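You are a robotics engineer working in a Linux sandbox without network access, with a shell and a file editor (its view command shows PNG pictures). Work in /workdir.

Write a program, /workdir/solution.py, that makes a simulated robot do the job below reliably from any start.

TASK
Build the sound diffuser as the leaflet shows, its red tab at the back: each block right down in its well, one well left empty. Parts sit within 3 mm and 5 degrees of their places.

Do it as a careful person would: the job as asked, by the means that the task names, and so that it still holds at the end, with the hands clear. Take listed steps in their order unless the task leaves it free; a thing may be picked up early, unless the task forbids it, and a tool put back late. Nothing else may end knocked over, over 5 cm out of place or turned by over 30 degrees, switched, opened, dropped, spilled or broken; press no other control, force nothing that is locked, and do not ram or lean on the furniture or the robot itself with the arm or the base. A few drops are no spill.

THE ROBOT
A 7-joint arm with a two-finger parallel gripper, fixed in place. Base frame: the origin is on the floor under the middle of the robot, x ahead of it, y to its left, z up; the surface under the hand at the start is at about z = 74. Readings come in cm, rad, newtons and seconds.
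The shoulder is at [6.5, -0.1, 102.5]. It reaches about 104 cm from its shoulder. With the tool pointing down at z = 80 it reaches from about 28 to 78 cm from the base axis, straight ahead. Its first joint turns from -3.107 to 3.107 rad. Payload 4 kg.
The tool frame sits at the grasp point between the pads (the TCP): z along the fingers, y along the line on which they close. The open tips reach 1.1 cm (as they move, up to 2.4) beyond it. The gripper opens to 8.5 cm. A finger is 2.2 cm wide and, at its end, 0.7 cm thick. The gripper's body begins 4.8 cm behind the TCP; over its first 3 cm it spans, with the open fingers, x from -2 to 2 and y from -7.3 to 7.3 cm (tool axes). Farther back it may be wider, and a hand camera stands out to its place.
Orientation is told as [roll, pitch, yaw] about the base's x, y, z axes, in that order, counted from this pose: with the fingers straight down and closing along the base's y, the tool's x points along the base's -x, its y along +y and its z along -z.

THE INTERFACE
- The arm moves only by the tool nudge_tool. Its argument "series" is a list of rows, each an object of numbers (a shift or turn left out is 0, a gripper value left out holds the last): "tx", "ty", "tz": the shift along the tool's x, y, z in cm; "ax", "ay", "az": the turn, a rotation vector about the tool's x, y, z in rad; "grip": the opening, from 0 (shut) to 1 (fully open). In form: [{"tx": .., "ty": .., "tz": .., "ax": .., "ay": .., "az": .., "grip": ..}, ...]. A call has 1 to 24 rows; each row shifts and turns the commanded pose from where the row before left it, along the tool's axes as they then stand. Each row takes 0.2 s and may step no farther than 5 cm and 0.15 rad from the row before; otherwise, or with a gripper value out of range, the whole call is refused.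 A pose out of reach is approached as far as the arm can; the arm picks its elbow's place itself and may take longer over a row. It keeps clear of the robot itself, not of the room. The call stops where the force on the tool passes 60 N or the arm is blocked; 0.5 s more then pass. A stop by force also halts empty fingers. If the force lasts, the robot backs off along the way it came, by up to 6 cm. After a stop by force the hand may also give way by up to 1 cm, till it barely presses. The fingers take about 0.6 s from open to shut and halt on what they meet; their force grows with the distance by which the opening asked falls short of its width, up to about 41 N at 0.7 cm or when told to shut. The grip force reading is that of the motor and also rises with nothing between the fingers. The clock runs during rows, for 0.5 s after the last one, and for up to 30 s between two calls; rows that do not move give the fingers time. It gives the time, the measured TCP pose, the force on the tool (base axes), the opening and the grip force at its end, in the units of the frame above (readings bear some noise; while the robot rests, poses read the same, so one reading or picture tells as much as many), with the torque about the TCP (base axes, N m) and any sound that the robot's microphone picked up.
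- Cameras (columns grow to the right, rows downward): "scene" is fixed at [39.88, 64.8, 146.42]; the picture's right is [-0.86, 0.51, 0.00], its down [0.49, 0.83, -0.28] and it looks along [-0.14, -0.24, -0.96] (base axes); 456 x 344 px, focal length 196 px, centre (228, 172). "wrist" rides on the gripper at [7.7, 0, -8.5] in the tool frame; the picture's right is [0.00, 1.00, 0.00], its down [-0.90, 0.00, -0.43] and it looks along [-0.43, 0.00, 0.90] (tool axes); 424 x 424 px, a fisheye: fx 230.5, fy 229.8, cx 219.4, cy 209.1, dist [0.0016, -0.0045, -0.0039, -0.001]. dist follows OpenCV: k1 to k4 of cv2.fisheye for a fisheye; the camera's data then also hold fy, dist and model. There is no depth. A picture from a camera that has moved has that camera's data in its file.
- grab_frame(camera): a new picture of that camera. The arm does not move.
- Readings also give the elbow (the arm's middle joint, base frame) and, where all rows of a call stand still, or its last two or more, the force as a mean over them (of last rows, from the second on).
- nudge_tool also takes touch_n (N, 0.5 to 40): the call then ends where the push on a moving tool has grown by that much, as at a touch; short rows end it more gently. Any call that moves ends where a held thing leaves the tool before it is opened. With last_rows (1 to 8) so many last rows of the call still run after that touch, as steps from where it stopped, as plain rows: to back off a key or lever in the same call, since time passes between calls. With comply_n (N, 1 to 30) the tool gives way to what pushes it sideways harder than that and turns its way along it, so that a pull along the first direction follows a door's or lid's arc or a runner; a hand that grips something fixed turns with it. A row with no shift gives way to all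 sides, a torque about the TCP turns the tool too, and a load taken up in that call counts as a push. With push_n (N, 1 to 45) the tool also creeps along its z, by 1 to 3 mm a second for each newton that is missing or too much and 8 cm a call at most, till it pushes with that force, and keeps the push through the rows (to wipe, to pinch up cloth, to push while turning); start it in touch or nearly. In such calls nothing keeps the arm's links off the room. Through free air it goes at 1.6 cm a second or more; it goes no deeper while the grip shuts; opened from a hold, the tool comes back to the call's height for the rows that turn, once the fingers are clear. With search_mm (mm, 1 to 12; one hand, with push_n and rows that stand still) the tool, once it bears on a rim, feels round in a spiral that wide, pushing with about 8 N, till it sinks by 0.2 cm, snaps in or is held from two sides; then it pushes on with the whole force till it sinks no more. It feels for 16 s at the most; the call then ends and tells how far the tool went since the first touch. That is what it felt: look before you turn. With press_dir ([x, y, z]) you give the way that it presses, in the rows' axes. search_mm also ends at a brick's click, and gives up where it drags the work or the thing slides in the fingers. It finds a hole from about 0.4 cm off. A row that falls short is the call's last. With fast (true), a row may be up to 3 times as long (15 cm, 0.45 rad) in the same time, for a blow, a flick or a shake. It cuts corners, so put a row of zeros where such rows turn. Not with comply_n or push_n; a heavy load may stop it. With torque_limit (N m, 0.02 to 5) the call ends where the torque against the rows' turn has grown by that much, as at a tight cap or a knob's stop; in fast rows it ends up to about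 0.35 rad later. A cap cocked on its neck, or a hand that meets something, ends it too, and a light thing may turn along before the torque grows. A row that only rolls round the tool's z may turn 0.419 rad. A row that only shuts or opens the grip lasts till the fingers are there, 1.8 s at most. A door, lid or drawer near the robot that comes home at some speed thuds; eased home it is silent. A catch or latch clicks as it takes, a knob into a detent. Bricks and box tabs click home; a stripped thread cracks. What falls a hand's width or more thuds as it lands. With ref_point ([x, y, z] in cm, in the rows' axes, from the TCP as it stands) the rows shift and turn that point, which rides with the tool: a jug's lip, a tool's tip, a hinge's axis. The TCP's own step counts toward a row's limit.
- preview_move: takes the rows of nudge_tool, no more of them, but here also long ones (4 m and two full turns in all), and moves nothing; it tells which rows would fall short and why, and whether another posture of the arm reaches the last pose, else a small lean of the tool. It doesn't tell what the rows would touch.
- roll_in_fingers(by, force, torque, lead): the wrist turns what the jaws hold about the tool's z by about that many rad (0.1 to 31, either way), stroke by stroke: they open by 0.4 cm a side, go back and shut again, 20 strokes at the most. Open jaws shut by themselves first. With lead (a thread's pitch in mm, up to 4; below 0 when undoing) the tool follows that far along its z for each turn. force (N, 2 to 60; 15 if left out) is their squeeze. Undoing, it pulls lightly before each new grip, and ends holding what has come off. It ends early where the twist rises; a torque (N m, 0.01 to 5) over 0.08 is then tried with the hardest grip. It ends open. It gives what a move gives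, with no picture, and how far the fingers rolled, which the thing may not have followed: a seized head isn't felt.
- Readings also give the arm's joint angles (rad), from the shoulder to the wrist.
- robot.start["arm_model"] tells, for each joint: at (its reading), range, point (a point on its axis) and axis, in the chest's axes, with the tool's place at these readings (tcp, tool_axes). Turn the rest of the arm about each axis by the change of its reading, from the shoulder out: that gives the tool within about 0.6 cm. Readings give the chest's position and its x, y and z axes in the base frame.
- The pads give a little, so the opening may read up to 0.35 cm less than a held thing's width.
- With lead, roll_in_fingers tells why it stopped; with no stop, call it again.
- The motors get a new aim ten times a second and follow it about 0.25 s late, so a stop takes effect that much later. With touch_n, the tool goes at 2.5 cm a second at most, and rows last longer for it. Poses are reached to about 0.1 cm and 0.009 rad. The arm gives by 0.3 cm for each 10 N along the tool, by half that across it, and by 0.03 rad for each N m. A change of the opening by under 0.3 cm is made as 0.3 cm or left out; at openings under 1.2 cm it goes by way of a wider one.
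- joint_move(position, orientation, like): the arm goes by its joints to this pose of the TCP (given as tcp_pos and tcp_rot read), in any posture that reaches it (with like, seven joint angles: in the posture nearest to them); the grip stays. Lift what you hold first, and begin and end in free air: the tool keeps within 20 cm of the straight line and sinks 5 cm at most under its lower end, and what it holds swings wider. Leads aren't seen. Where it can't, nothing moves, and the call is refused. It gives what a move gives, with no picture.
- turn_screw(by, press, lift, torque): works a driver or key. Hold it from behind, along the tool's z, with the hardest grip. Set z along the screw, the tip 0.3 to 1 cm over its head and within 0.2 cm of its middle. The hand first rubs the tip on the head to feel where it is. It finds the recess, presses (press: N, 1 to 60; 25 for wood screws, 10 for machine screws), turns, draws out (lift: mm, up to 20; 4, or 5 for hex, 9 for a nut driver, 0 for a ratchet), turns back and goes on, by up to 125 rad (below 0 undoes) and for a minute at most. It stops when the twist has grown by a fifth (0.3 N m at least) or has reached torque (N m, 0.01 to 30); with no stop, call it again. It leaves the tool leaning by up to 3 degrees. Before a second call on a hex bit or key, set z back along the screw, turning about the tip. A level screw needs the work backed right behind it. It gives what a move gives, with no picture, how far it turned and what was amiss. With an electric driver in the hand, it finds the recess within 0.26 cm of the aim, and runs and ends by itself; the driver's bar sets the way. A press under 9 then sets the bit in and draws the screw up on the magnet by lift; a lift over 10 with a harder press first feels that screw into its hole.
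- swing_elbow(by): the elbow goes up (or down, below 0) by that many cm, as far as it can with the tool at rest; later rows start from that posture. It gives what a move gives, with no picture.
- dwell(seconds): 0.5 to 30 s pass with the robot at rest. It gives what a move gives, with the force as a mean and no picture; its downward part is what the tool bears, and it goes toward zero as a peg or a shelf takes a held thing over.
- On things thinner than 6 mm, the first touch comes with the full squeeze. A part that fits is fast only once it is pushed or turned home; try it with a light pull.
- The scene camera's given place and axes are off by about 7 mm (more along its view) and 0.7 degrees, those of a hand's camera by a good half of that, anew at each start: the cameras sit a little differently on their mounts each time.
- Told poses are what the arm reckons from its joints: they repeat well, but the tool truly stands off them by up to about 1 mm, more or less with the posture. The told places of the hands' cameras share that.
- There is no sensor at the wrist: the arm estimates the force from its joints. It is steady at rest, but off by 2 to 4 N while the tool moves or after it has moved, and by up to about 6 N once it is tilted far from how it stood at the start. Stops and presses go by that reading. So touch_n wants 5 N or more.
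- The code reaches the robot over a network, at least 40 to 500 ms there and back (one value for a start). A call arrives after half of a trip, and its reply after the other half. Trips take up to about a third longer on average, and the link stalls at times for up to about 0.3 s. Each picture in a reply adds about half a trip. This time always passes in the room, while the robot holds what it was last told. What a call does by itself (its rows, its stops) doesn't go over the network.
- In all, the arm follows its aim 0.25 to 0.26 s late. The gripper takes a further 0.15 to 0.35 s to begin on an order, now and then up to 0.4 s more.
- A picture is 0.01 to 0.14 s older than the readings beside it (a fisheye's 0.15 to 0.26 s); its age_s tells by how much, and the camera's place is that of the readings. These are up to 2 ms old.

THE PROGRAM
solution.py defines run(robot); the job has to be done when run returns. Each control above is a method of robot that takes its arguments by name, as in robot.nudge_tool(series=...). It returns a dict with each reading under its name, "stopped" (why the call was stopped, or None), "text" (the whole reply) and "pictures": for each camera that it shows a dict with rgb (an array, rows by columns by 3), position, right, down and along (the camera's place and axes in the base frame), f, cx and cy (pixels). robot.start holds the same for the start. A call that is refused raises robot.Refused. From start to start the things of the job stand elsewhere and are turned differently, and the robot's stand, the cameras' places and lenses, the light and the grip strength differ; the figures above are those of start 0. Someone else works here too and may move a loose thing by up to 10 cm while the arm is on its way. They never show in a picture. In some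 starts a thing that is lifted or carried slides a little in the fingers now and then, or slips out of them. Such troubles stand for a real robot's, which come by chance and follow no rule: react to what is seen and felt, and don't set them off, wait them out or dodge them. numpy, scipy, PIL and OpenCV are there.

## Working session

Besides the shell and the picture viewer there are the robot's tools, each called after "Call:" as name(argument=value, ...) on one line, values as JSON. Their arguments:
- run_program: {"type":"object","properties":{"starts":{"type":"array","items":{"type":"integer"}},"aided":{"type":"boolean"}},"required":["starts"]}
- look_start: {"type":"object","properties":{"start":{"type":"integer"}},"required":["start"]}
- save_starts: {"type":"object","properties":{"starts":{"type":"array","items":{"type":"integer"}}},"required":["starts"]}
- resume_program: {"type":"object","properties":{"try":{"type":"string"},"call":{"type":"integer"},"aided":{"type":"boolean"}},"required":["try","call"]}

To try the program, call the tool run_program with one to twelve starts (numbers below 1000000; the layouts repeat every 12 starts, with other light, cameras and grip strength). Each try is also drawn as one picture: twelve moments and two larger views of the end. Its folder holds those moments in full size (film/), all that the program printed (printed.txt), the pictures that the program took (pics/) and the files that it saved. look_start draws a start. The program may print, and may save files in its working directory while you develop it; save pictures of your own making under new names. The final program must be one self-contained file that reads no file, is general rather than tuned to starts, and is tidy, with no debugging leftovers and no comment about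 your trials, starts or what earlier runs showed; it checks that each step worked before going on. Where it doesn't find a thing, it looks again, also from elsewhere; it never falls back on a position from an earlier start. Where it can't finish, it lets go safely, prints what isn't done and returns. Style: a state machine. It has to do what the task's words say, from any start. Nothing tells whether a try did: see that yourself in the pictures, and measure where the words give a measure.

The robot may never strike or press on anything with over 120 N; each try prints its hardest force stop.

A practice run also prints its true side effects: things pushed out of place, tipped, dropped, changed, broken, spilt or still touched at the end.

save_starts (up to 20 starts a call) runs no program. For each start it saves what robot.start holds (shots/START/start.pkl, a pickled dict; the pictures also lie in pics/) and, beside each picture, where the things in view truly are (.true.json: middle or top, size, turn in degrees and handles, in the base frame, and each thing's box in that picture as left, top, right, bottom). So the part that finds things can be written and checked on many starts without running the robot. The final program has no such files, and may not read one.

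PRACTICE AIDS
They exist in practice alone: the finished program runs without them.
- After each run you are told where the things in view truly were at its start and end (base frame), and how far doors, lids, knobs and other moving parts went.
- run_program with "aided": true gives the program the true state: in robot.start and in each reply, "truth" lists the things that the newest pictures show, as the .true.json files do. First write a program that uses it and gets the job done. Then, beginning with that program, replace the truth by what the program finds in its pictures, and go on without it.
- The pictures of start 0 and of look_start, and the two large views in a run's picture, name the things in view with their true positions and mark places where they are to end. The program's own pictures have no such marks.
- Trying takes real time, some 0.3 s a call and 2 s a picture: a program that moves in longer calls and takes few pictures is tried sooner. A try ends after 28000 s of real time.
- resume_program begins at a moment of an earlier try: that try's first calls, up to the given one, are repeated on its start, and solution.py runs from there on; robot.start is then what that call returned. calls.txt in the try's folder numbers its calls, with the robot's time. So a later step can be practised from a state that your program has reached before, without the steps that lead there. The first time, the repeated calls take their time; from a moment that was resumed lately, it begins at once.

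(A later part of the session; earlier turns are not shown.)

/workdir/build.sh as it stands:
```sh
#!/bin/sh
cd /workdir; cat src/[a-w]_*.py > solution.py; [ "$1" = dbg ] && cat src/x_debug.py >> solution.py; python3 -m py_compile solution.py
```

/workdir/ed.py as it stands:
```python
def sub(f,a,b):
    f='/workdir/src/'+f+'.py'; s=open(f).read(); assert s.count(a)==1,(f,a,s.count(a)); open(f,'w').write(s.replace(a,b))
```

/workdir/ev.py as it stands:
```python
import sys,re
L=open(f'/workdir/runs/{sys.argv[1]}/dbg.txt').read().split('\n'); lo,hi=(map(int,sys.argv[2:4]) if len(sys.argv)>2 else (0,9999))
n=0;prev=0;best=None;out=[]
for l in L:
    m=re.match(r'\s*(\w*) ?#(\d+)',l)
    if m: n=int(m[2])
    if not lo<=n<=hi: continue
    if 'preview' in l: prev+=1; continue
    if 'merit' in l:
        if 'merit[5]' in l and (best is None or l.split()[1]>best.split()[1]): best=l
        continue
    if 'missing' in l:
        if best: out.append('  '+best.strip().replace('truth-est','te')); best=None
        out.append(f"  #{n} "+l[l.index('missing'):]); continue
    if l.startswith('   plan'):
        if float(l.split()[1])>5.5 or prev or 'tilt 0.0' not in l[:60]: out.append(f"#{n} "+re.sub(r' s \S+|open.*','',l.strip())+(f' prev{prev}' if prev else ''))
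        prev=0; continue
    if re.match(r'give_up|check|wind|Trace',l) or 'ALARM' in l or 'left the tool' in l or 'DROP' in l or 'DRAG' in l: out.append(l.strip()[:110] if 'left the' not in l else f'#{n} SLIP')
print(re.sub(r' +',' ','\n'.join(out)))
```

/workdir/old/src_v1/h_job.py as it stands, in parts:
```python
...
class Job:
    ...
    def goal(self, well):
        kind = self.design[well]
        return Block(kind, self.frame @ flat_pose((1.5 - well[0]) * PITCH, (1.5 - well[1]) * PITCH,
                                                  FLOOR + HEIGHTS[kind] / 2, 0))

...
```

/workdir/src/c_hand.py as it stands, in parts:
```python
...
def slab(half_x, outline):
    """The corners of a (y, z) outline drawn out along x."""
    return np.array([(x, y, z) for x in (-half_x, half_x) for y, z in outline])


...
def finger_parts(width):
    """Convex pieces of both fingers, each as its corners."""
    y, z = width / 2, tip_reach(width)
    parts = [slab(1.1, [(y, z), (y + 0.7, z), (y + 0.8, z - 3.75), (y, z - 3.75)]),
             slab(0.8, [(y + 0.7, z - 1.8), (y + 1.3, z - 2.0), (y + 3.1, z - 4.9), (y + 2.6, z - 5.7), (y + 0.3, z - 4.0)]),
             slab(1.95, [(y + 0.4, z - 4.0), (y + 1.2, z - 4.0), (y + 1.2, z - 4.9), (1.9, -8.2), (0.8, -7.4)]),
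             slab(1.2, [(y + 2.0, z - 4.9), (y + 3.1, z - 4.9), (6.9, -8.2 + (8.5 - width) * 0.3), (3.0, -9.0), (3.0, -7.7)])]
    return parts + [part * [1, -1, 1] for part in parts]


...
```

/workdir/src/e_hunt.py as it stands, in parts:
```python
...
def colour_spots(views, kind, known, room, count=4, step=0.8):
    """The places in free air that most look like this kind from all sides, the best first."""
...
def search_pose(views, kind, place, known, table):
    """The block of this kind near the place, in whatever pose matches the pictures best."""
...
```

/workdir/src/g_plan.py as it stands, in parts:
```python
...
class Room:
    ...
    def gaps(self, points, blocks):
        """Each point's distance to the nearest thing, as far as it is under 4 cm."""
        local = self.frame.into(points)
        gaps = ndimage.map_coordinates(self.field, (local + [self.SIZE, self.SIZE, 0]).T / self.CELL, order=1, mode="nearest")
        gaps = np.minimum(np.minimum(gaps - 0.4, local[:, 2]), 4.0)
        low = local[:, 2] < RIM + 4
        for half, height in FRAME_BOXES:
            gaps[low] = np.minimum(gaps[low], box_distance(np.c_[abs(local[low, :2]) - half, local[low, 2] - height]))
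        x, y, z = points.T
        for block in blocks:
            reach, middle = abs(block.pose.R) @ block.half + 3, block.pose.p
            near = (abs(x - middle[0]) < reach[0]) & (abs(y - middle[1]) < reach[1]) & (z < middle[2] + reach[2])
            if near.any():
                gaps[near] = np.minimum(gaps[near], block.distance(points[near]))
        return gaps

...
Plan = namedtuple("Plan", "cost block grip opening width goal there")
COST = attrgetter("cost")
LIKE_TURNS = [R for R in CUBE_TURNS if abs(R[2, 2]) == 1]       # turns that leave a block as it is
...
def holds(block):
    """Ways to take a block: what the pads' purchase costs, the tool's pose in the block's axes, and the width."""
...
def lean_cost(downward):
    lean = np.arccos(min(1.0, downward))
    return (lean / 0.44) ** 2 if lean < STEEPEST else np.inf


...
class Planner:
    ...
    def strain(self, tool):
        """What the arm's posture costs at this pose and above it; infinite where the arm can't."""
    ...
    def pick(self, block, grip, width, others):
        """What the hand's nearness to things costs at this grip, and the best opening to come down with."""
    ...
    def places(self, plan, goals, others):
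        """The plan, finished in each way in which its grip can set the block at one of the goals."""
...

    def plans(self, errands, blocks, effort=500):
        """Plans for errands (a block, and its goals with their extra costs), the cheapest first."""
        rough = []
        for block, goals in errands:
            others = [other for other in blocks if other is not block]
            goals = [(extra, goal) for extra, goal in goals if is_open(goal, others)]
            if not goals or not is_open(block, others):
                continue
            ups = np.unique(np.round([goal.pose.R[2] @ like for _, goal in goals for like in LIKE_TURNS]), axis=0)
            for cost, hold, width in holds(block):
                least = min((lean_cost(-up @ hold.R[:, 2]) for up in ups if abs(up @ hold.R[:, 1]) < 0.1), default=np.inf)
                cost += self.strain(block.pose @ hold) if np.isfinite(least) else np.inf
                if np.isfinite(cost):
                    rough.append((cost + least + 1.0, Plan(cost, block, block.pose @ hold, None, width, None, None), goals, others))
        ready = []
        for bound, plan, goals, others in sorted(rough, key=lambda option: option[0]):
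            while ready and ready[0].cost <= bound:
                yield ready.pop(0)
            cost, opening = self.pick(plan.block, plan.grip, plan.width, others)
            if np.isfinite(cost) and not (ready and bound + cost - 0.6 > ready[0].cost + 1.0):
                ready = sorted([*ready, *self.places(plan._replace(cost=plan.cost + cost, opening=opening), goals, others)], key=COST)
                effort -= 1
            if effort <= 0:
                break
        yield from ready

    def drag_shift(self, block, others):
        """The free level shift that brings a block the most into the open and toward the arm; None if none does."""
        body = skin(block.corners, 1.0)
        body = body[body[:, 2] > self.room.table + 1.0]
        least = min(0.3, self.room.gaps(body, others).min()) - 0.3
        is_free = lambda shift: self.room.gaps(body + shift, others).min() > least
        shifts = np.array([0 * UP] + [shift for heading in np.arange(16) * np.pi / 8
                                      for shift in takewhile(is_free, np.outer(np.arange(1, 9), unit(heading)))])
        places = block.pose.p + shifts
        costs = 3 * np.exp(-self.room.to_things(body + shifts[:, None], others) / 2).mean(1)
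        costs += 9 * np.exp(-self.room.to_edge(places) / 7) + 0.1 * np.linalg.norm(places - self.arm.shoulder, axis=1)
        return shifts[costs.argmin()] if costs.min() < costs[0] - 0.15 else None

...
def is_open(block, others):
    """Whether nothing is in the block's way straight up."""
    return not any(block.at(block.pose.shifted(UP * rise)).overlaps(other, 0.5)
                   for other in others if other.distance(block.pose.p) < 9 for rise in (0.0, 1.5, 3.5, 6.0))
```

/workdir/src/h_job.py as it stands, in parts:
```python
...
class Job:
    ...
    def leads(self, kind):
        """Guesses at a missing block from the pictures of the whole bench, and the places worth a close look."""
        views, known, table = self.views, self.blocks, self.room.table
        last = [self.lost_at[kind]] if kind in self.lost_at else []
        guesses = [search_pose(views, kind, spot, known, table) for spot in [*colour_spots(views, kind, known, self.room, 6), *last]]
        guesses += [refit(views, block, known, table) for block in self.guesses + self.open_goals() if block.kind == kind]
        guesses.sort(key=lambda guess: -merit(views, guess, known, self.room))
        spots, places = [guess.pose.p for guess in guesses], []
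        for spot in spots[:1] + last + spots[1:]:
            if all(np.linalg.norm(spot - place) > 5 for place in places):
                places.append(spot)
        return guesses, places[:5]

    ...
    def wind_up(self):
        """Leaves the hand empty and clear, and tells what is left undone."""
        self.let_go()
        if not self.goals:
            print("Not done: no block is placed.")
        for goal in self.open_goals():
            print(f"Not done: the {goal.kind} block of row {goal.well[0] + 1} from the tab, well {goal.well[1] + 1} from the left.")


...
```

```bash
cd /workdir && python3 - <<'EOF'
from ed import sub
sub('c_hand','''             slab(1.2, [(y + 2.0, z - 4.9), (y + 3.1, z - 4.9), (6.9, -8.2 + (8.5 - width) * 0.3), (3.0, -9.0), (3.0, -7.7)])]''',
'''             slab(1.2, [(y + 2.0, z - 4.9), (y + 3.1, z - 4.9), (6.9, -5.65 - 0.3 * width), (3.0, -9.0), (3.0, -7.7)])]''')
sub('g_plan','''        gaps = ndimage.map_coordinates(self.field, (local + [self.SIZE, self.SIZE, 0]).T / self.CELL, order=1, mode="nearest")
''','''        index = (local + [self.SIZE, self.SIZE, 0]).T / self.CELL
        gaps = ndimage.map_coordinates(self.field, index, order=1, mode="nearest")
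''')
s=open('src/g_plan.py').read(); a=s.index("    def plans(self, errands"); b=s.index("    def drag_shift(")
s=s[:a]+'''    def sketches(self, block, goals):
        """Unfinished plans for the grips that the arm can make, each with the least that it may cost in the end."""
        ups = np.unique(np.round([goal.pose.R[2] @ like for _, goal in goals for like in LIKE_TURNS]), axis=0)
        for cost, hold, width in holds(block):
            least = min((lean_cost(-up @ hold.R[:, 2]) for up in ups if abs(up @ hold.R[:, 1]) < 0.1), default=np.inf)
            cost += self.strain(block.pose @ hold) if np.isfinite(least) else np.inf
            if np.isfinite(cost):
                yield cost + least + 1.0, Plan(cost, block, block.pose @ hold, None, width, None, None)

    def plans(self, errands, blocks, effort=500):
        """Plans for errands (a block, and its goals with their extra costs), the cheapest first."""
        rough, ready = [], []
        for block, goals in errands:
            others = [other for other in blocks if other is not block]
            goals = [(extra, goal) for extra, goal in goals if is_open(goal, others)]
            if goals and is_open(block, others):
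                rough += [(bound, plan, goals, others) for bound, plan in self.sketches(block, goals)]
        for bound, plan, goals, others in sorted(rough, key=lambda sketch: sketch[0]):
            while ready and ready[0].cost <= bound:
                yield ready.pop(0)
            cost, opening = self.pick(plan.block, plan.grip, plan.width, others)
            if np.isfinite(cost) and not (ready and bound + cost > ready[0].cost + 1.6):
                ready += self.places(plan._replace(cost=plan.cost + cost, opening=opening), goals, others)
                ready.sort(key=COST)
                effort -= 1
            if effort <= 0:
                break
        yield from ready

'''+s[b:]
open('src/g_plan.py','w').write(s)
sub('h_job','''        guesses = [search_pose(views, kind, spot, known, table) for spot in [*colour_spots(views, kind, known, self.room, 6), *last]]
''','''        spots = [*colour_spots(views, kind, known, self.room, 6), *last]
        guesses = [search_pose(views, kind, spot, known, table) for spot in spots]
''')
sub('h_job','''            print(f"Not done: the {goal.kind} block of row {goal.well[0] + 1} from the tab, well {goal.well[1] + 1} from the left.")''',
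'''            row, col = goal.well
            print(f"Not done: the {goal.kind} block of row {row + 1} from the tab, well {col + 1} from the left.")''')
EOF
OMP_NUM_THREADS=1 python3 t27.py 3 7; ./build.sh dbg
```

```text
   7 2 brown [ 14.7 -18.2   1.9] yaw -91 ['b[ 14.7 -18.2]->L[  7.4 -15.2] 2 DRAG', 'b[  7.4 -15.2]->U[ -8. -17.] 14', 'b[ -8. -17.]->(1, 1) 2']
7 [2, 2, 3] 18
```

Call:
run_program(starts=[12,13,14,15,16,17,18,19,20,21,22,23], aided=true)

```text
start 12: the program ran to its end; ended at 765 s after 384 calls; force stops 0; side effects: none; picture: runs/017_start12/film.png
truly, at the start (base frame, cm): diffuser block middle [56.0, 27.8, 78.1], turned -98.0 degrees; diffuser block middle [35.7, 39.8, 75.7], turned 133.0 degrees; diffuser block middle [68.0, 41.7, 79.3], turned 153.0 degrees; diffuser block middle [43.2, 31.7, 76.9], turned -138.0 degrees; diffuser block middle [30.3, 49.2, 76.9], turned -41.0 degrees; diffuser block middle [55.1, 38.9, 79.3], turned 15.0 degrees; diffuser block middle [47.9, 28.6, 78.1], turned -41.0 degrees; diffuser block middle [44.6, 68.1, 79.3], turned -41.0 degrees; diffuser block middle [34.9, 30.9, 75.7], turned -52.0 degrees; diffuser block middle [34.6, 56.8, 78.1], turned 25.0 degrees; diffuser block middle [29.2, 36.8, 75.7], turned -56.0 degrees; diffuser block middle [21.6, 46.4, 75.7], turned 64.0 degrees; diffuser block middle [28.3, 63.0, 78.1], turned 149.0 degrees; diffuser block middle [42.7, 23.2, 76.9], turned 119.0 degrees; diffuser block middle [36.6, 64.6, 79.3], turned 62.0 degrees; blown valve middle [20.0, 58.2, 79.4], turned -45.0 degrees
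truly, at the end (base frame, cm): diffuser block middle [47.7, 46.5, 79.0], turned -45.0 degrees; diffuser block middle [44.6, 49.7, 76.6], turned 135.0 degrees; diffuser block middle [53.8, 52.7, 80.2], turned 135.0 degrees; diffuser block middle [56.8, 49.7, 77.8], turned -45.0 degrees; diffuser block middle [44.6, 43.5, 77.8], turned -45.0 degrees; diffuser block middle [47.7, 40.4, 80.2], turned -45.0 degrees; diffuser block middle [41.5, 46.6, 79.0], turned 45.0 degrees; diffuser block middle [47.6, 52.7, 80.2], turned -45.0 degrees; diffuser block middle [50.7, 55.8, 76.6], turned -45.0 degrees; diffuser block middle [47.6, 58.9, 79.0], turned -45.0 degrees; diffuser block middle [50.7, 43.5, 76.6], turned 135.0 degrees; diffuser block middle [38.5, 49.7, 76.6], turned 135.0 degrees; diffuser block middle [53.8, 46.5, 79.0], turned 135.0 degrees; diffuser block middle [44.6, 55.7, 77.8], turned 135.0 degrees; diffuser block middle [41.5, 52.7, 80.2], turned 45.0 degrees; thumb nut middle [21.4, 71.4, 92.2], turned -45.0 degrees

start 13: the program ran to its end; ended at 1322 s after 770 calls; force stops 0; side effects: none; picture: runs/017_start13/film.png
truly, at the start (base frame, cm): diffuser block middle [48.2, 29.5, 78.1], turned -148.0 degrees; diffuser block middle [23.9, 27.9, 75.7], turned -43.0 degrees; diffuser block middle [56.4, 38.8, 79.3], turned -81.0 degrees; diffuser block middle [33.7, 30.6, 76.9], turned 95.0 degrees; diffuser block middle [23.4, 37.2, 76.9], turned -49.0 degrees; diffuser block middle [51.9, 23.5, 79.3], turned 40.0 degrees; diffuser block middle [40.0, 24.0, 78.1], turned -116.0 degrees; diffuser block middle [33.0, 54.5, 79.3], turned 126.0 degrees; diffuser block middle [29.6, 23.0, 75.7], turned 30.0 degrees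; diffuser block middle [23.5, 51.0, 78.1], turned 20.0 degrees; diffuser block middle [16.1, 33.0, 75.7], turned 32.0 degrees; diffuser block middle [6.7, 60.5, 75.7], turned 39.0 degrees; diffuser block middle [16.2, 42.6, 78.1], turned -59.0 degrees; diffuser block middle [33.5, 14.8, 76.9], turned -46.0 degrees; diffuser block middle [23.7, 61.8, 79.3], turned -169.0 degrees; thumb nut middle [14.3, 64.3, 92.2], turned -45.0 degrees
truly, at the end (base frame, cm): diffuser block middle [46.6, 39.6, 79.0], turned 135.0 degrees; diffuser block middle [37.4, 42.7, 76.6], turned -45.0 degrees; diffuser block middle [46.6, 45.6, 80.2], turned -45.0 degrees; diffuser block middle [37.4, 36.5, 77.8], turned 135.0 degrees; diffuser block middle [37.4, 48.8, 77.8], turned -45.0 degrees; diffuser block middle [40.4, 33.5, 80.2], turned 45.0 degrees; diffuser block middle [40.4, 39.6, 79.0], turned -135.0 degrees; diffuser block middle [34.4, 45.6, 80.2], turned 135.0 degrees; diffuser block middle [43.5, 36.6, 76.6], turned -45.0 degrees; diffuser block middle [34.3, 39.6, 79.0], turned 45.0 degrees; diffuser block middle [31.3, 42.7, 76.6], turned 45.0 degrees; diffuser block middle [43.6, 48.8, 76.6], turned 45.0 degrees; diffuser block middle [40.4, 51.8, 79.0], turned -45.0 degrees; diffuser block middle [49.6, 42.7, 77.8], turned 45.0 degrees; diffuser block middle [40.4, 45.7, 80.2], turned 135.0 degrees; thumb nut middle [14.3, 64.3, 92.2], turned -45.0 degrees

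start 14: the program ran to its end; ended at 625 s after 358 calls; force stops 0; side effects: none; picture: runs/017_start14/film.png
truly, at the start (base frame, cm): diffuser block middle [44.5, 27.4, 78.1], turned -3.0 degrees; diffuser block middle [28.3, 33.6, 75.7], turned -37.0 degrees; diffuser block middle [59.5, 34.2, 79.3], turned 45.0 degrees; diffuser block middle [33.6, 27.4, 76.9], turned -40.0 degrees; diffuser block middle [24.3, 38.9, 76.9], turned -62.0 degrees; diffuser block middle [48.6, 32.7, 79.3], turned 142.0 degrees; diffuser block middle [51.9, 25.2, 78.1], turned 67.0 degrees; diffuser block middle [34.5, 59.0, 79.3], turned 128.0 degrees; diffuser block middle [30.1, 22.1, 75.7], turned -35.0 degrees; diffuser block middle [24.0, 53.2, 78.1], turned -28.0 degrees; diffuser block middle [20.0, 34.3, 75.7], turned 42.0 degrees; diffuser block middle [10.2, 41.7, 75.7], turned -62.0 degrees; diffuser block middle [17.4, 43.8, 78.1], turned -67.0 degrees; diffuser block middle [39.4, 22.3, 76.9], turned -145.0 degrees; diffuser block middle [29.8, 63.6, 79.3], turned -107.0 degrees; diffuser frame middle [41.6, 43.8, 75.1], turned -45.0 degrees
truly, at the end (base frame, cm): diffuser block middle [46.5, 39.5, 79.0], turned -45.0 degrees; diffuser block middle [43.5, 48.7, 76.6], turned -135.0 degrees; diffuser block middle [46.6, 45.6, 80.2], turned 45.0 degrees; diffuser block middle [37.3, 36.5, 77.8], turned 45.0 degrees; diffuser block middle [37.3, 48.8, 77.8], turned -135.0 degrees; diffuser block middle [40.5, 33.4, 80.2], turned -135.0 degrees; diffuser block middle [34.3, 39.5, 79.0], turned -135.0 degrees; diffuser block middle [34.3, 45.6, 80.2], turned 45.0 degrees; diffuser block middle [37.3, 42.6, 76.6], turned -45.0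 degrees; diffuser block middle [40.3, 51.8, 79.0], turned -45.0 degrees; diffuser block middle [31.2, 42.6, 76.6], turned 45.0 degrees; diffuser block middle [43.5, 36.6, 76.6], turned -135.0 degrees; diffuser block middle [40.4, 39.6, 79.0], turned -135.0 degrees; diffuser block middle [49.6, 42.6, 77.8], turned -135.0 degrees; diffuser block middle [40.5, 45.7, 80.2], turned -135.0 degrees; thumb nut middle [14.3, 64.3, 92.2], turned -45.0 degrees

start 15: the program ran to its end; ended at 623 s after 359 calls; force stops 0; side effects: none; picture: runs/017_start15/film.png
truly, at the start (base frame, cm): diffuser block middle [57.6, 34.4, 78.1], turned -40.0 degrees; diffuser block middle [31.0, 38.1, 75.7], turned -42.0 degrees; diffuser block middle [65.5, 31.8, 79.3], turned -3.0 degrees; diffuser block middle [43.1, 27.8, 76.9], turned -49.0 degrees; diffuser block middle [31.4, 25.1, 76.9], turned -2.0 degrees; diffuser block middle [63.4, 39.8, 79.3], turned -138.0 degrees; diffuser block middle [53.2, 25.0, 78.1], turned 6.0 degrees; diffuser block middle [45.3, 65.4, 79.3], turned -38.0 degrees; diffuser block middle [35.7, 32.4, 75.7], turned -30.0 degrees; diffuser block middle [32.9, 51.7, 78.1], turned -133.0 degrees; diffuser block middle [24.7, 36.4, 75.7], turned 129.0 degrees; diffuser block middle [12.6, 45.1, 75.7], turned 131.0 degrees; diffuser block middle [27.0, 46.2, 78.1], turned 117.0 degrees; diffuser block middle [43.5, 18.5, 76.9], turned 110.0 degrees; diffuser block middle [30.5, 58.4, 79.3], turned 175.0 degrees; blown valve middle [20.0, 51.1, 79.4], turned -45.0 degrees
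truly, at the end (base frame, cm): diffuser block middle [53.6, 39.5, 79.0], turned -45.0 degrees; diffuser block middle [44.4, 42.6, 76.6], turned -136.0 degrees; diffuser block middle [47.5, 33.4, 80.2], turned -45.0 degrees; diffuser block middle [44.4, 36.5, 77.8], turned -45.0 degrees; diffuser block middle [44.4, 48.8, 77.8], turned -45.0 degrees; diffuser block middle [53.6, 45.6, 80.2], turned -135.0 degrees; diffuser block middle [47.5, 39.5, 79.0], turned 45.0 degrees; diffuser block middle [47.5, 45.7, 80.2], turned -45.0 degrees; diffuser block middle [50.6, 36.5, 76.6], turned -135.0 degrees; diffuser block middle [41.3, 39.6, 79.0], turned 45.0 degrees; diffuser block middle [38.3, 42.6, 76.6], turned 135.0 degrees; diffuser block middle [50.6, 48.7, 76.6], turned 135.0 degrees; diffuser block middle [47.4, 51.8, 79.0], turned 135.0 degrees; diffuser block middle [56.7, 42.6, 77.8], turned 45.0 degrees; diffuser block middle [41.3, 45.7, 80.2], turned 135.0 degrees; pencil microphone middle [56.1, 10.1, 76.2], turned 45.0 degrees

start 16: the program ran to its end; ended at 677 s after 390 calls; force stops 0; side effects: none; picture: runs/017_start16/film.png
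truly, at the start (base frame, cm): diffuser block middle [47.7, 37.6, 78.1], turned 97.0 degrees; diffuser block middle [33.8, 41.4, 75.7], turned -78.0 degrees; diffuser block middle [63.7, 54.0, 79.3], turned 111.0 degrees; diffuser block middle [38.1, 33.7, 76.9], turned -74.0 degrees; diffuser block middle [25.9, 45.4, 76.9], turned 23.0 degrees; diffuser block middle [53.9, 41.9, 79.3], turned 83.0 degrees; diffuser block middle [52.2, 32.1, 78.1], turned -45.0 degrees; diffuser block middle [36.8, 72.7, 79.3], turned 167.0 degrees; diffuser block middle [30.5, 32.5, 75.7], turned 140.0 degrees; diffuser block middle [33.2, 61.0, 78.1], turned 97.0 degrees; diffuser block middle [22.0, 39.2, 75.7], turned 12.0 degrees; diffuser block middle [18.0, 49.0, 75.7], turned -160.0 degrees; diffuser block middle [24.2, 56.9, 78.1], turned 107.0 degrees; diffuser block middle [41.4, 27.7, 76.9], turned -156.0 degrees; diffuser block middle [29.0, 67.9, 79.3], turned -58.0 degrees; blown valve middle [16.5, 61.7, 79.4], turned -45.0 degrees
truly, at the end (base frame, cm): diffuser block middle [37.8, 50.2, 79.0], turned -135.0 degrees; diffuser block middle [34.8, 53.3, 76.6], turned -135.0 degrees; diffuser block middle [43.9, 56.3, 80.2], turned 135.0 degrees; diffuser block middle [40.9, 59.4, 77.8], turned -45.0 degrees; diffuser block middle [40.9, 47.2, 77.8], turned 45.0 degrees; diffuser block middle [44.0, 44.2, 80.2], turned 45.0 degrees; diffuser block middle [50.1, 50.3, 79.0], turned 45.0 degrees; diffuser block middle [50.1, 56.4, 80.2], turned 135.0 degrees; diffuser block middle [40.9, 53.3, 76.6], turned 135.0 degrees; diffuser block middle [44.0, 62.4, 79.0], turned 45.0 degrees; diffuser block middle [47.0, 59.4, 76.6], turned -46.0 degrees; diffuser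 block middle [47.0, 47.1, 76.6], turned -135.0 degrees; diffuser block middle [43.9, 50.2, 79.0], turned 45.0 degrees; diffuser block middle [53.2, 53.2, 77.8], turned 135.0 degrees; diffuser block middle [37.8, 56.4, 80.2], turned -45.0 degrees; thumb nut middle [17.8, 75.0, 92.2], turned -45.0 degrees

start 17: the program ran to its end; ended at 636 s after 357 calls; force stops 0; side effects: none; picture: runs/017_start17/film.png
truly, at the start (base frame, cm): diffuser block middle [51.4, 36.4, 78.1], turned -49.0 degrees; diffuser block middle [31.8, 46.0, 75.7], turned -54.0 degrees; diffuser block middle [61.7, 47.9, 79.3], turned -174.0 degrees; diffuser block middle [39.3, 38.2, 76.9], turned 56.0 degrees; diffuser block middle [27.1, 41.7, 76.9], turned -35.0 degrees; diffuser block middle [57.8, 42.4, 79.3], turned 131.0 degrees; diffuser block middle [45.5, 33.2, 78.1], turned -57.0 degrees; diffuser block middle [36.0, 77.3, 79.3], turned -100.0 degrees; diffuser block middle [32.3, 33.1, 75.7], turned -30.0 degrees; diffuser block middle [28.5, 57.1, 78.1], turned -22.0 degrees; diffuser block middle [16.8, 46.9, 75.7], turned -116.0 degrees; diffuser block middle [13.5, 53.6, 75.7], turned 170.0 degrees; diffuser block middle [26.5, 67.9, 78.1], turned -76.0 degrees; diffuser block middle [37.8, 26.4, 76.9], turned 161.0 degrees; diffuser block middle [35.2, 68.3, 79.3], turned -31.0 degrees; blown valve middle [16.5, 61.7, 79.4], turned -45.0 degrees
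truly, at the end (base frame, cm): diffuser block middle [50.1, 50.1, 79.0], turned -45.0 degrees; diffuser block middle [40.9, 53.3, 76.6], turned -45.0 degrees; diffuser block middle [50.1, 56.3, 80.2], turned -135.0 degrees; diffuser block middle [53.2, 53.2, 77.8], turned -45.0 degrees; diffuser block middle [41.0, 47.0, 77.8], turned -45.0 degrees; diffuser block middle [44.0, 44.0, 80.2], turned 135.0 degrees; diffuser block middle [44.0, 50.1, 79.0], turned -45.0 degrees; diffuser block middle [44.0, 56.2, 80.2], turned -135.0 degrees; diffuser block middle [47.0, 59.4, 76.6], turned 45.0 degrees; diffuser block middle [37.8, 50.1, 79.0], turned 45.0 degrees; diffuser block middle [34.9, 53.2, 76.6], turned -45.0 degrees; diffuser block middle [47.1, 47.1, 76.6], turned 135.0 degrees; diffuser block middle [44.0, 62.4, 79.0], turned -45.0 degrees; diffuser block middle [40.9, 59.3, 77.8], turned 135.0 degrees; diffuser block middle [37.9, 56.2, 80.2], turned -45.0 degrees; thumb nut middle [17.8, 75.0, 92.2], turned -45.0 degrees

start 18: the program ran to its end; ended at 659 s after 361 calls; force stops 0; side effects: none; picture: runs/017_start18/film.png
truly, at the start (base frame, cm): diffuser block middle [53.0, 36.1, 78.1], turned -36.0 degrees; diffuser block middle [33.5, 42.6, 75.7], turned -151.0 degrees; diffuser block middle [61.3, 41.3, 79.3], turned 109.0 degrees; diffuser block middle [42.1, 36.5, 76.9], turned -37.0 degrees; diffuser block middle [27.9, 47.5, 76.9], turned -11.0 degrees; diffuser block middle [53.7, 45.1, 79.3], turned -39.0 degrees; diffuser block middle [47.2, 31.8, 78.1], turned -12.0 degrees; diffuser block middle [32.8, 77.2, 79.3], turned -41.0 degrees; diffuser block middle [28.9, 37.4, 75.7], turned -105.0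 degrees; diffuser block middle [26.6, 64.0, 78.1], turned -49.0 degrees; diffuser block middle [21.3, 42.6, 75.7], turned -13.0 degrees; diffuser block middle [9.4, 55.5, 75.7], turned 80.0 degrees; diffuser block middle [23.5, 54.3, 78.1], turned -67.0 degrees; diffuser block middle [37.3, 32.5, 76.9], turned -31.0 degrees; diffuser block middle [39.4, 69.3, 79.3], turned -155.0 degrees; microphone clip middle [56.6, 8.6, 76.0], turned -37.0 degrees
truly, at the end (base frame, cm): diffuser block middle [44.0, 50.2, 79.0], turned -45.0 degrees; diffuser block middle [47.1, 47.1, 76.6], turned -135.0 degrees; diffuser block middle [44.0, 56.4, 80.2], turned 135.0 degrees; diffuser block middle [53.2, 53.3, 77.8], turned 45.0 degrees; diffuser block middle [40.9, 47.2, 77.8], turned -45.0 degrees; diffuser block middle [44.0, 44.1, 80.2], turned 45.0 degrees; diffuser block middle [50.1, 50.3, 79.0], turned 45.0 degrees; diffuser block middle [50.2, 56.3, 80.2], turned -45.0 degrees; diffuser block middle [34.8, 53.3, 76.6], turned -135.0 degrees; diffuser block middle [44.0, 62.5, 79.0], turned -45.0 degrees; diffuser block middle [41.0, 53.4, 76.6], turned -45.0 degrees; diffuser block middle [47.1, 59.4, 76.6], turned 45.0 degrees; diffuser block middle [37.8, 50.3, 79.0], turned -45.0 degrees; diffuser block middle [40.9, 59.4, 77.8], turned -46.0 degrees; diffuser block middle [37.8, 56.4, 80.2], turned -135.0 degrees; pencil microphone middle [52.5, 20.7, 76.2], turned 45.0 degrees

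start 19: the program ran to its end; ended at 1293 s after 549 calls; force stops 0; side effects: none; picture: runs/017_start19/film.png
truly, at the start (base frame, cm): diffuser block middle [42.2, 39.1, 78.1], turned 19.0 degrees; diffuser block middle [25.9, 45.9, 75.7], turned -44.0 degrees; diffuser block middle [58.0, 48.2, 79.3], turned -75.0 degrees; diffuser block middle [30.6, 41.2, 76.9], turned -20.0 degrees; diffuser block middle [17.7, 47.3, 76.9], turned -44.0 degrees; diffuser block middle [50.6, 40.7, 79.3], turned -48.0 degrees; diffuser block middle [37.0, 31.7, 78.1], turned -46.0 degrees; diffuser block middle [29.7, 76.6, 79.3], turned -48.0 degrees; diffuser block middle [23.3, 33.1, 75.7], turned 33.0 degrees; diffuser block middle [21.7, 64.6, 78.1], turned -39.0 degrees; diffuser block middle [17.9, 36.4, 75.7], turned 155.0 degrees; diffuser block middle [7.1, 48.2, 75.7], turned -44.0 degrees; diffuser block middle [19.0, 59.1, 78.1], turned -50.0 degrees; diffuser block middle [32.3, 24.0, 76.9], turned -57.0 degrees; diffuser block middle [19.6, 71.4, 79.3], turned 38.0 degrees; blown valve middle [9.4, 61.7, 79.4], turned -45.0 degrees
truly, at the end (base frame, cm): diffuser block middle [37.0, 50.1, 79.0], turned 45.0 degrees; diffuser block middle [40.0, 59.3, 76.6], turned -135.0 degrees; diffuser block middle [43.1, 56.1, 80.2], turned -45.0 degrees; diffuser block middle [33.9, 47.0, 77.8], turned -46.0 degrees; diffuser block middle [34.0, 59.2, 77.8], turned 135.0 degrees; diffuser block middle [37.0, 43.9, 80.2], turned -45.0 degrees; diffuser block middle [43.1, 50.0, 79.0], turned -46.0 degrees; diffuser block middle [37.0, 56.2, 80.2], turned -45.0 degrees; diffuser block middle [40.1, 47.0, 76.6], turned -45.0 degrees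; diffuser block middle [30.9, 50.1, 79.0], turned -46.0 degrees; diffuser block middle [33.9, 53.1, 76.6], turned 135.0 degrees; diffuser block middle [27.8, 53.2, 76.6], turned -45.0 degrees; diffuser block middle [37.0, 62.3, 79.0], turned -45.0 degrees; diffuser block middle [46.1, 53.1, 77.8], turned -45.0 degrees; diffuser block middle [30.9, 56.2, 80.2], turned -45.0 degrees; pencil microphone middle [45.5, 20.7, 76.2], turned 45.0 degrees

start 20: the program ran to its end; ended at 712 s after 402 calls; force stops 0; side effects: none; picture: runs/017_start20/film.png
truly, at the start (base frame, cm): diffuser block middle [51.1, 34.9, 78.1], turned 146.0 degrees; diffuser block middle [27.1, 36.2, 75.7], turned 22.0 degrees; diffuser block middle [56.4, 45.9, 79.3], turned -44.0 degrees; diffuser block middle [35.0, 33.2, 76.9], turned -170.0 degrees; diffuser block middle [24.2, 46.8, 76.9], turned -18.0 degrees; diffuser block middle [58.0, 37.6, 79.3], turned 104.0 degrees; diffuser block middle [43.4, 29.4, 78.1], turned 7.0 degrees; diffuser block middle [29.7, 68.2, 79.3], turned 86.0 degrees; diffuser block middle [31.5, 26.4, 75.7], turned -58.0 degrees; diffuser block middle [24.3, 63.8, 78.1], turned 57.0 degrees; diffuser block middle [19.5, 39.0, 75.7], turned -90.0 degrees; diffuser block middle [16.0, 49.0, 75.7], turned 95.0 degrees; diffuser block middle [26.1, 56.7, 78.1], turned -45.0 degrees; diffuser block middle [39.1, 21.7, 76.9], turned -128.0 degrees; diffuser block middle [31.3, 60.3, 79.3], turned 146.0 degrees; blown valve middle [12.9, 58.2, 79.4], turned -45.0 degrees
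truly, at the end (base frame, cm): diffuser block middle [46.6, 46.6, 79.0], turned 135.0 degrees; diffuser block middle [31.3, 49.7, 76.6], turned 45.0 degrees; diffuser block middle [46.6, 52.7, 80.2], turned -45.0 degrees; diffuser block middle [37.3, 55.8, 77.8], turned 44.0 degrees; diffuser block middle [37.4, 43.5, 77.8], turned -44.0 degrees; diffuser block middle [40.5, 40.4, 80.2], turned 45.0 degrees; diffuser block middle [40.4, 46.6, 79.0], turned 44.0 degrees; diffuser block middle [40.5, 52.7, 80.2], turned 45.0 degrees; diffuser block middle [43.5, 43.5, 76.6], turned -45.0 degrees; diffuser block middle [34.3, 46.5, 79.0], turned 135.0 degrees; diffuser block middle [37.4, 49.7, 76.6], turned -135.0 degrees; diffuser block middle [43.5, 55.8, 76.6], turned 44.0 degrees; diffuser block middle [40.5, 58.8, 79.0], turned -45.0 degrees; diffuser block middle [49.6, 49.8, 77.8], turned -45.0 degrees; diffuser block middle [34.3, 52.7, 80.2], turned 135.0 degrees; pencil microphone middle [49.0, 17.2, 76.2], turned 45.0 degrees

start 21: the program ran to its end; ended at 678 s after 371 calls; force stops 0; side effects: none; picture: runs/017_start21/film.png
truly, at the start (base frame, cm): diffuser block middle [48.4, 38.7, 78.1], turned 49.0 degrees; diffuser block middle [28.2, 48.0, 75.7], turned -44.0 degrees; diffuser block middle [56.0, 53.1, 79.3], turned -49.0 degrees; diffuser block middle [34.8, 41.9, 76.9], turned -37.0 degrees; diffuser block middle [25.3, 53.4, 76.9], turned -25.0 degrees; diffuser block middle [58.0, 46.3, 79.3], turned -103.0 degrees; diffuser block middle [40.5, 34.3, 78.1], turned 82.0 degrees; diffuser block middle [34.2, 79.5, 79.3], turned -110.0 degrees; diffuser block middle [26.4, 39.0, 75.7], turned -77.0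 degrees; diffuser block middle [24.7, 62.5, 78.1], turned -46.0 degrees; diffuser block middle [22.1, 43.6, 75.7], turned -42.0 degrees; diffuser block middle [14.6, 53.7, 75.7], turned -25.0 degrees; diffuser block middle [20.5, 69.9, 78.1], turned -29.0 degrees; diffuser block middle [35.8, 27.2, 76.9], turned -48.0 degrees; diffuser block middle [29.2, 67.5, 79.3], turned 45.0 degrees; pencil microphone middle [49.0, 24.2, 76.2], turned 45.0 degrees
truly, at the end (base frame, cm): diffuser block middle [40.5, 53.7, 79.0], turned 45.0 degrees; diffuser block middle [37.5, 56.7, 76.6], turned -136.0 degrees; diffuser block middle [46.6, 59.9, 80.2], turned -45.0 degrees; diffuser block middle [49.7, 56.7, 77.8], turned -135.0 degrees; diffuser block middle [37.4, 50.7, 77.8], turned -45.0 degrees; diffuser block middle [40.4, 47.5, 80.2], turned -135.0 degrees; diffuser block middle [34.3, 53.7, 79.0], turned 135.0 degrees; diffuser block middle [40.5, 59.9, 80.2], turned -135.0 degrees; diffuser block middle [43.6, 62.8, 76.6], turned -45.0 degrees; diffuser block middle [46.6, 53.6, 79.0], turned -45.0 degrees; diffuser block middle [43.5, 50.6, 76.6], turned -135.0 degrees; diffuser block middle [31.4, 56.8, 76.6], turned -46.0 degrees; diffuser block middle [40.6, 65.9, 79.0], turned -45.0 degrees; diffuser block middle [37.5, 62.9, 77.8], turned -45.0 degrees; diffuser block middle [34.4, 59.9, 80.2], turned 45.0 degrees; pencil microphone middle [49.0, 24.2, 76.2], turned 45.0 degrees

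start 22: the program ran to its end; ended at 824 s after 484 calls; force stops 0; side effects: none; picture: runs/017_start22/film.png
truly, at the start (base frame, cm): diffuser block middle [32.7, 35.7, 78.1], turned 19.0 degrees; diffuser block middle [24.9, 36.6, 75.7], turned -143.0 degrees; diffuser block middle [48.3, 51.5, 79.3], turned 91.0 degrees; diffuser block middle [20.7, 44.0, 76.9], turned -44.0 degrees; diffuser block middle [14.1, 48.5, 76.9], turned 155.0 degrees; diffuser block middle [41.5, 38.0, 79.3], turned 141.0 degrees; diffuser block middle [36.6, 29.8, 78.1], turned 158.0 degrees; diffuser block middle [22.1, 72.0, 79.3], turned -62.0 degrees; diffuser block middle [14.7, 38.3, 75.7], turned -32.0 degrees; diffuser block middle [10.4, 65.2, 78.1], turned -131.0 degrees; diffuser block middle [9.4, 44.4, 75.7], turned -46.0 degrees; diffuser block middle [-5.0, 55.1, 75.7], turned -110.0 degrees; diffuser block middle [10.2, 55.6, 78.1], turned -30.0 degrees; diffuser block middle [27.4, 29.8, 76.9], turned -156.0 degrees; diffuser block middle [20.9, 62.8, 79.3], turned 33.0 degrees; pencil microphone middle [38.4, 20.7, 76.2], turned 45.0 degrees
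truly, at the end (base frame, cm): diffuser block middle [36.0, 50.1, 79.0], turned -45.0 degrees; diffuser block middle [33.0, 47.2, 76.6], turned 135.0 degrees; diffuser block middle [36.0, 56.3, 80.2], turned 135.0 degrees; diffuser block middle [39.0, 53.2, 77.8], turned -45.0 degrees; diffuser block middle [26.9, 59.4, 77.8], turned 135.0 degrees; diffuser block middle [29.9, 44.0, 80.2], turned 135.0 degrees; diffuser block middle [23.8, 50.2, 79.0], turned 46.0 degrees; diffuser block middle [29.9, 56.2, 80.2], turned -45.0 degrees; diffuser block middle [20.7, 53.2, 76.6], turned -45.0 degrees; diffuser block middle [29.9, 62.4, 79.0], turned -135.0 degrees; diffuser block middle [26.8, 53.2, 76.6], turned -45.0 degrees; diffuser block middle [33.0, 59.3, 76.6], turned 134.0 degrees; diffuser block middle [29.8, 50.1, 79.0], turned -45.0 degrees; diffuser block middle [26.8, 47.1, 77.8], turned -135.0 degrees; diffuser block middle [23.8, 56.2, 80.2], turned 45.0 degrees; pencil microphone middle [38.4, 20.7, 76.2], turned 45.0 degrees

start 23: the program ran to its end; ended at 891 s after 465 calls; force stops 0; side effects: none; picture: runs/017_start23/film.png
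truly, at the start (base frame, cm): diffuser block middle [61.6, 37.2, 78.1], turned 73.0 degrees; diffuser block middle [43.8, 38.4, 75.7], turned -58.0 degrees; diffuser block middle [70.8, 38.5, 79.3], turned 18.0 degrees; diffuser block middle [50.7, 34.8, 76.9], turned -26.0 degrees; diffuser block middle [34.7, 43.6, 76.9], turned 174.0 degrees; diffuser block middle [66.0, 31.0, 79.3], turned -155.0 degrees; diffuser block middle [58.3, 29.2, 78.1], turned -103.0 degrees; diffuser block middle [51.1, 67.6, 79.3], turned -137.0 degrees; diffuser block middle [43.4, 27.1, 75.7], turned -41.0 degrees; diffuser block middle [36.2, 61.3, 78.1], turned -50.0 degrees; diffuser block middle [29.3, 38.9, 75.7], turned -156.0 degrees; diffuser block middle [24.7, 47.5, 75.7], turned 62.0 degrees; diffuser block middle [31.8, 50.6, 78.1], turned -63.0 degrees; diffuser block middle [51.9, 21.9, 76.9], turned -108.0 degrees; diffuser block middle [43.9, 64.0, 79.3], turned -37.0 degrees; blown valve middle [27.1, 58.2, 79.4], turned -45.0 degrees
truly, at the end (base frame, cm): diffuser block middle [60.9, 46.7, 79.0], turned 135.0 degrees; diffuser block middle [45.6, 49.7, 76.6], turned -135.0 degrees; diffuser block middle [60.8, 52.7, 80.2], turned 45.0 degrees; diffuser block middle [63.9, 49.7, 77.8], turned -45.0 degrees; diffuser block middle [51.7, 43.5, 77.8], turned 135.0 degrees; diffuser block middle [54.7, 40.6, 80.2], turned -135.0 degrees; diffuser block middle [54.6, 58.9, 79.0], turned -45.0 degrees; diffuser block middle [54.6, 52.8, 80.2], turned -135.0 degrees; diffuser block middle [51.7, 49.7, 76.6], turned -45.0 degrees; diffuser block middle [48.6, 46.7, 79.0], turned -135.0 degrees; diffuser block middle [57.8, 43.6, 76.6], turned 135.0 degrees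; diffuser block middle [57.8, 55.8, 76.6], turned 45.0 degrees; diffuser block middle [54.7, 46.6, 79.0], turned -135.0 degrees; diffuser block middle [51.7, 55.8, 77.8], turned -45.0 degrees; diffuser block middle [48.6, 52.7, 80.2], turned -45.0 degrees; thumb nut middle [28.4, 71.4, 92.2], turned -45.0 degrees
```

```bash
cd /workdir
python3 summ.py 017 | cut -c1-230; for s in 13 19 22 23; do echo == $s; python3 ev.py 017_start$s | grep -v '^ *#[0-9]* missing \[\] calm F' | cut -c1-150; done
```

```text
017_start12 15/15  {'carry': 15, 'give_up_grip': 1, 'take_stock': 1, 'check': 1} retries 0 search 0 alarm 0 prev 0 cpu/real 38 783  
017_start13 15/15  {'carry': 25, 'put_aside': 5, 'lose': 4, 'take_stock': 7, 'hunt': 5, 'give_up_grip': 1, 'check': 1} retries 2 search 3 alarm 1 prev 33 cpu/real 120 1405  
017_start14 15/15  {'carry': 15, 'check': 1} retries 0 search 0 alarm 0 prev 0 cpu/real 30 684  
017_start15 15/15  {'carry': 15, 'check': 1} retries 0 search 1 alarm 0 prev 0 cpu/real 33 707  
017_start16 15/15  {'carry': 16, 'put_aside': 1, 'lose': 1, 'take_stock': 1, 'check': 1} retries 0 search 2 alarm 0 prev 0 cpu/real 36 750  
017_start17 15/15  {'carry': 15, 'check': 1} retries 0 search 1 alarm 0 prev 0 cpu/real 30 716  
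017_start18 15/15  {'carry': 15, 'check': 1} retries 0 search 2 alarm 0 prev 0 cpu/real 32 733  
017_start19 15/15  {'carry': 21, 'put_aside': 2, 'lose': 1, 'take_stock': 2, 'hunt': 2, 'check': 1} retries 3 search 5 alarm 0 prev 0 cpu/real 72 1377  
017_start20 15/15  {'carry': 16, 'put_aside': 1, 'lose': 1, 'take_stock': 1, 'hunt': 1, 'check': 1} retries 0 search 2 alarm 0 prev 0 cpu/real 44 778  
017_start21 15/15  {'carry': 15, 'check': 1} retries 0 search 2 alarm 0 prev 0 cpu/real 31 739  
017_start22 15/15  {'carry': 17, 'put_aside': 1, 'lose': 1, 'take_stock': 2, 'hunt': 2, 'drag': 1, 'give_up_grip': 1, 'check': 1} retries 0 search 0 alarm 0 prev 19 cpu/real 63 889  
017_start23 15/15  {'carry': 17, 'give_up_grip': 1, 'take_stock': 2, 'hunt': 1, 'check': 1} retries 0 search 2 alarm 1 prev 0 cpu/real 41 926  
== 13
#94 plan 9.3 cream [-11.22 36.5 1.7 ] tilt 0.0 -> (0, 1) leans [35. 35.] swivel [-0.9 -0.1] 
#104 SLIP
 #105 missing ['cream'] calm True
 merit[5] 0.80 cream [4.6 3.05 3.87] tilt 0.6 s 0.82/158 col 0.58 te [-0.02 -0.05 0.02] tilt 0
 #127 missing [] calm True
#138 plan 7.6 cream [4.6 3.05 3.87] tilt 0.7 -> cream [ 9. 21. 1.7] tilt 0.0 leans [ 0. -0.] swivel [-0.2 -0. ] 
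#147 SLIP
 #148 missing ['cream'] calm True
 merit[5] 0.86 cream [6.44 6.03 3.25] tilt 34.8 s 0.86/153 col 0.75 te [-0.01 0.05 -0.07] tilt 36
 #170 missing [] calm True
#181 plan 11.0 cream [6.44 6.03 3.25] tilt 34.8 -> cream [11. 15. 1.7] tilt 0.0 leans [-10. 25.] swivel [1.4 1.6] 
give_up_grip #218 cpu 77 real 485
 #218 missing [] calm True
#263 plan 2.1 orange [-15.9 8.27 2.9 ] tilt 0.0 -> (1, 0) leans [5. 5.] swivel [1.2 1.4] prev2
#288 plan 2.2 orange [-24.55 -14.69 2.9 ] tilt 0.0 -> (0, 3) leans [0. 0.] swivel [0.3 1.6] prev2
#358 plan 2.2 teal [-6.12 17.9 4.1 ] tilt 0.0 -> (3, 1) leans [0. 0.] swivel [0.7 1.4] prev12
#409 SLIP
 #410 missing ['teal'] calm True
 merit[5] 0.83 teal [-21.88 4.35 1.9 ] tilt 90.0 s 0.83/140 col 0.90 te [ 0.01 -0.04 -0.11] tilt 90
 #432 missing [] calm True
#443 plan 2.3 teal [-3.7 17.45 4.1 ] tilt 0.0 -> (3, 1) leans [5. 5.] swivel [-0. 1.4] prev1
#471 plan 13.9 teal [-21.88 4.35 1.9 ] tilt 90.0 -> teal [-16. 4. 4.1] tilt 0.0 leans [-30. 60.] swivel [0.1 0.8] prev4
#498 SLIP
 #499 missing ['teal'] calm True
 merit[5] 0.87 teal [-15.05 12.62 1.9 ] tilt 90.0 s 0.87/236 col 0.94 te [ 0.04 -0.01 -0.11] tilt 90
 #521 missing [] calm True
#532 plan 11.4 teal [-15.05 12.62 1.9 ] tilt 90.0 -> (0, 0) leans [ 60. -30.] swivel [ 0.9 -1.7] 
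ALARM teal [6.51 6.51 5. ] tilt 0.0 s 0.25/38 (0, 0) truth-est [ 0.58 -0.45 0.09] tilt 44
 #582 missing ['teal'] calm False
 merit[5] 0.82 teal [6.62 5.73 5.1 ] tilt 43.3 s 0.82/220 col 0.83 te [-0.05 0.03 -0.02] tilt 44
#616 plan 9.1 teal [6.62 5.73 5.1 ] tilt 43.3 -> teal [-6. 16. 4.1] tilt 0.0 leans [-18. 25.] swivel [-1.7 0. ] 
#658 plan 1.6 brown [ 8.54 -14.03 5.3 ] tilt 0.0 -> (0, 2) leans [5. 5.] swivel [-0.5 -0.1] prev4
#682 plan 1.6 brown [ -5.47 -21.58 5.3 ] tilt 0.0 -> (3, 3) leans [0. 0.] swivel [0.2 0. ] prev4
#706 plan 1.7 brown [ 3.08 13.71 5.3 ] tilt 0.0 -> (2, 0) leans [5. 5.] swivel [-0.5 -0.2] prev4
check #747 cpu 120 real 1384
wind_up #770 cpu 120 real 1405
== 19
#137 SLIP
 #138 missing ['orange'] calm True
 merit[5] 0.82 orange [-8.6 11.27 1.9 ] tilt 90.0 s 0.82/171 col 0.87 te [ 0.02 -0.06 0.07] tilt 90
 #161 missing [] calm True
#189 plan 7.4 orange [-8.6 11.27 1.9 ] tilt 90.0 -> orange [-15. 11. 1.9] tilt 90.0 leans [5. 5.] swivel [1.6 0. ] 
#209 plan 9.2 orange [-15. 11. 1.9] tilt 90.0 -> (1, 0) leans [-45. 45.] swivel [ 1.5 -0.4] 
 #293 missing ['cream'] calm False
 merit[5] 0.78 cream [-2.03 -6.64 2.8 ] tilt 10.4 s 0.84/103 col 0.53 te [0.02 0.1 0.17] tilt 9
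#327 plan 11.5 cream [-2.04 -6.64 2.81] tilt 10.5 -> cream [ -5. -14. 1.7] tilt 0.0 leans [4. 5.] swivel [ 1.4 -0. ] 
check #526 cpu 72 real 1349
wind_up #549 cpu 72 real 1377
== 22
#161 SLIP
 #162 missing ['orange'] calm False
 merit[5] 0.70 orange [ -6.91 -16.04 1.9 ] tilt 90.0 s 0.70/139 col 0.83 te [0.05 0.02 0.01] tilt 90
#195 plan 1.7 orange [ -6.91 -16.04 1.9 ] tilt 90.0 -> orange [ -4.79 -13.91 1.9 ] tilt 90.0 leans [0. 0.] swivel [-0.8 -0.8] 
DRAGGING
give_up_grip #202 cpu 44 real 436
 #202 missing ['orange'] calm False
 merit[5] 0.77 orange [ -4.8 -14.08 1.9 ] tilt 90.0 s 0.77/158 col 0.89 te [0.04 0.04 0.01] tilt 90
#236 plan 14.7 orange [ -4.8 -14.08 1.9 ] tilt 90.0 -> orange [-16. -6. 2.9] tilt 0.0 leans [-30. 60.] swivel [ 1. -0.8] 
#277 plan 1.8 teal [-12.3 15.55 4.1 ] tilt 0.0 -> (2, 2) leans [5. 5.] swivel [-0.4 -0.3] prev2
#345 plan 2.4 teal [-11.91 -21.33 4.1 ] tilt 0.0 -> (3, 1) leans [5. 5.] swivel [ 0.4 -2. ] prev3
#368 plan 1.6 brown [ -2.69 -19.69 5.3 ] tilt 0.0 -> (3, 3) leans [0. 0.] swivel [ 0.4 -0.3] prev2
#394 plan 1.7 brown [ 0.4 13.16 5.3 ] tilt 0.0 -> (2, 0) leans [5. 5.] swivel [-0.8 -0.5] prev6
#418 plan 1.8 brown [ 11.75 -14.28 5.3 ] tilt 0.0 -> (0, 2) leans [5. 5.] swivel [-0.9 -0.3] prev4
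#440 plan 3.4 brown [ 7.73 18.78 5.3 ] tilt 0.0 -> (1, 1) leans [15. 15.] swivel [-0.9 -0.4] prev2
check #461 cpu 63 real 869
wind_up #484 cpu 63 real 889
== 23
give_up_grip #159 cpu 26 real 366
ALARM teal [6.51 6.51 5. ] tilt 0.0 s 0.23/38 (0, 0) truth-est [ 0.39 -0.32 0.17] tilt 7
 #290 missing ['teal'] calm False
 merit[5] 0.83 teal [6.66 5.91 5.15] tilt 7.2 s 0.83/156 col 0.92 te [-0.14 -0. 0.02] tilt 7
#324 plan 6.6 teal [6.66 5.91 5.15] tilt 7.2 -> teal [-6. 16. 4.1] tilt 0.0 leans [16. 15.] swivel [-0.1 0. ] 
check #442 cpu 40 real 905
wind_up #465 cpu 41 real 926
```

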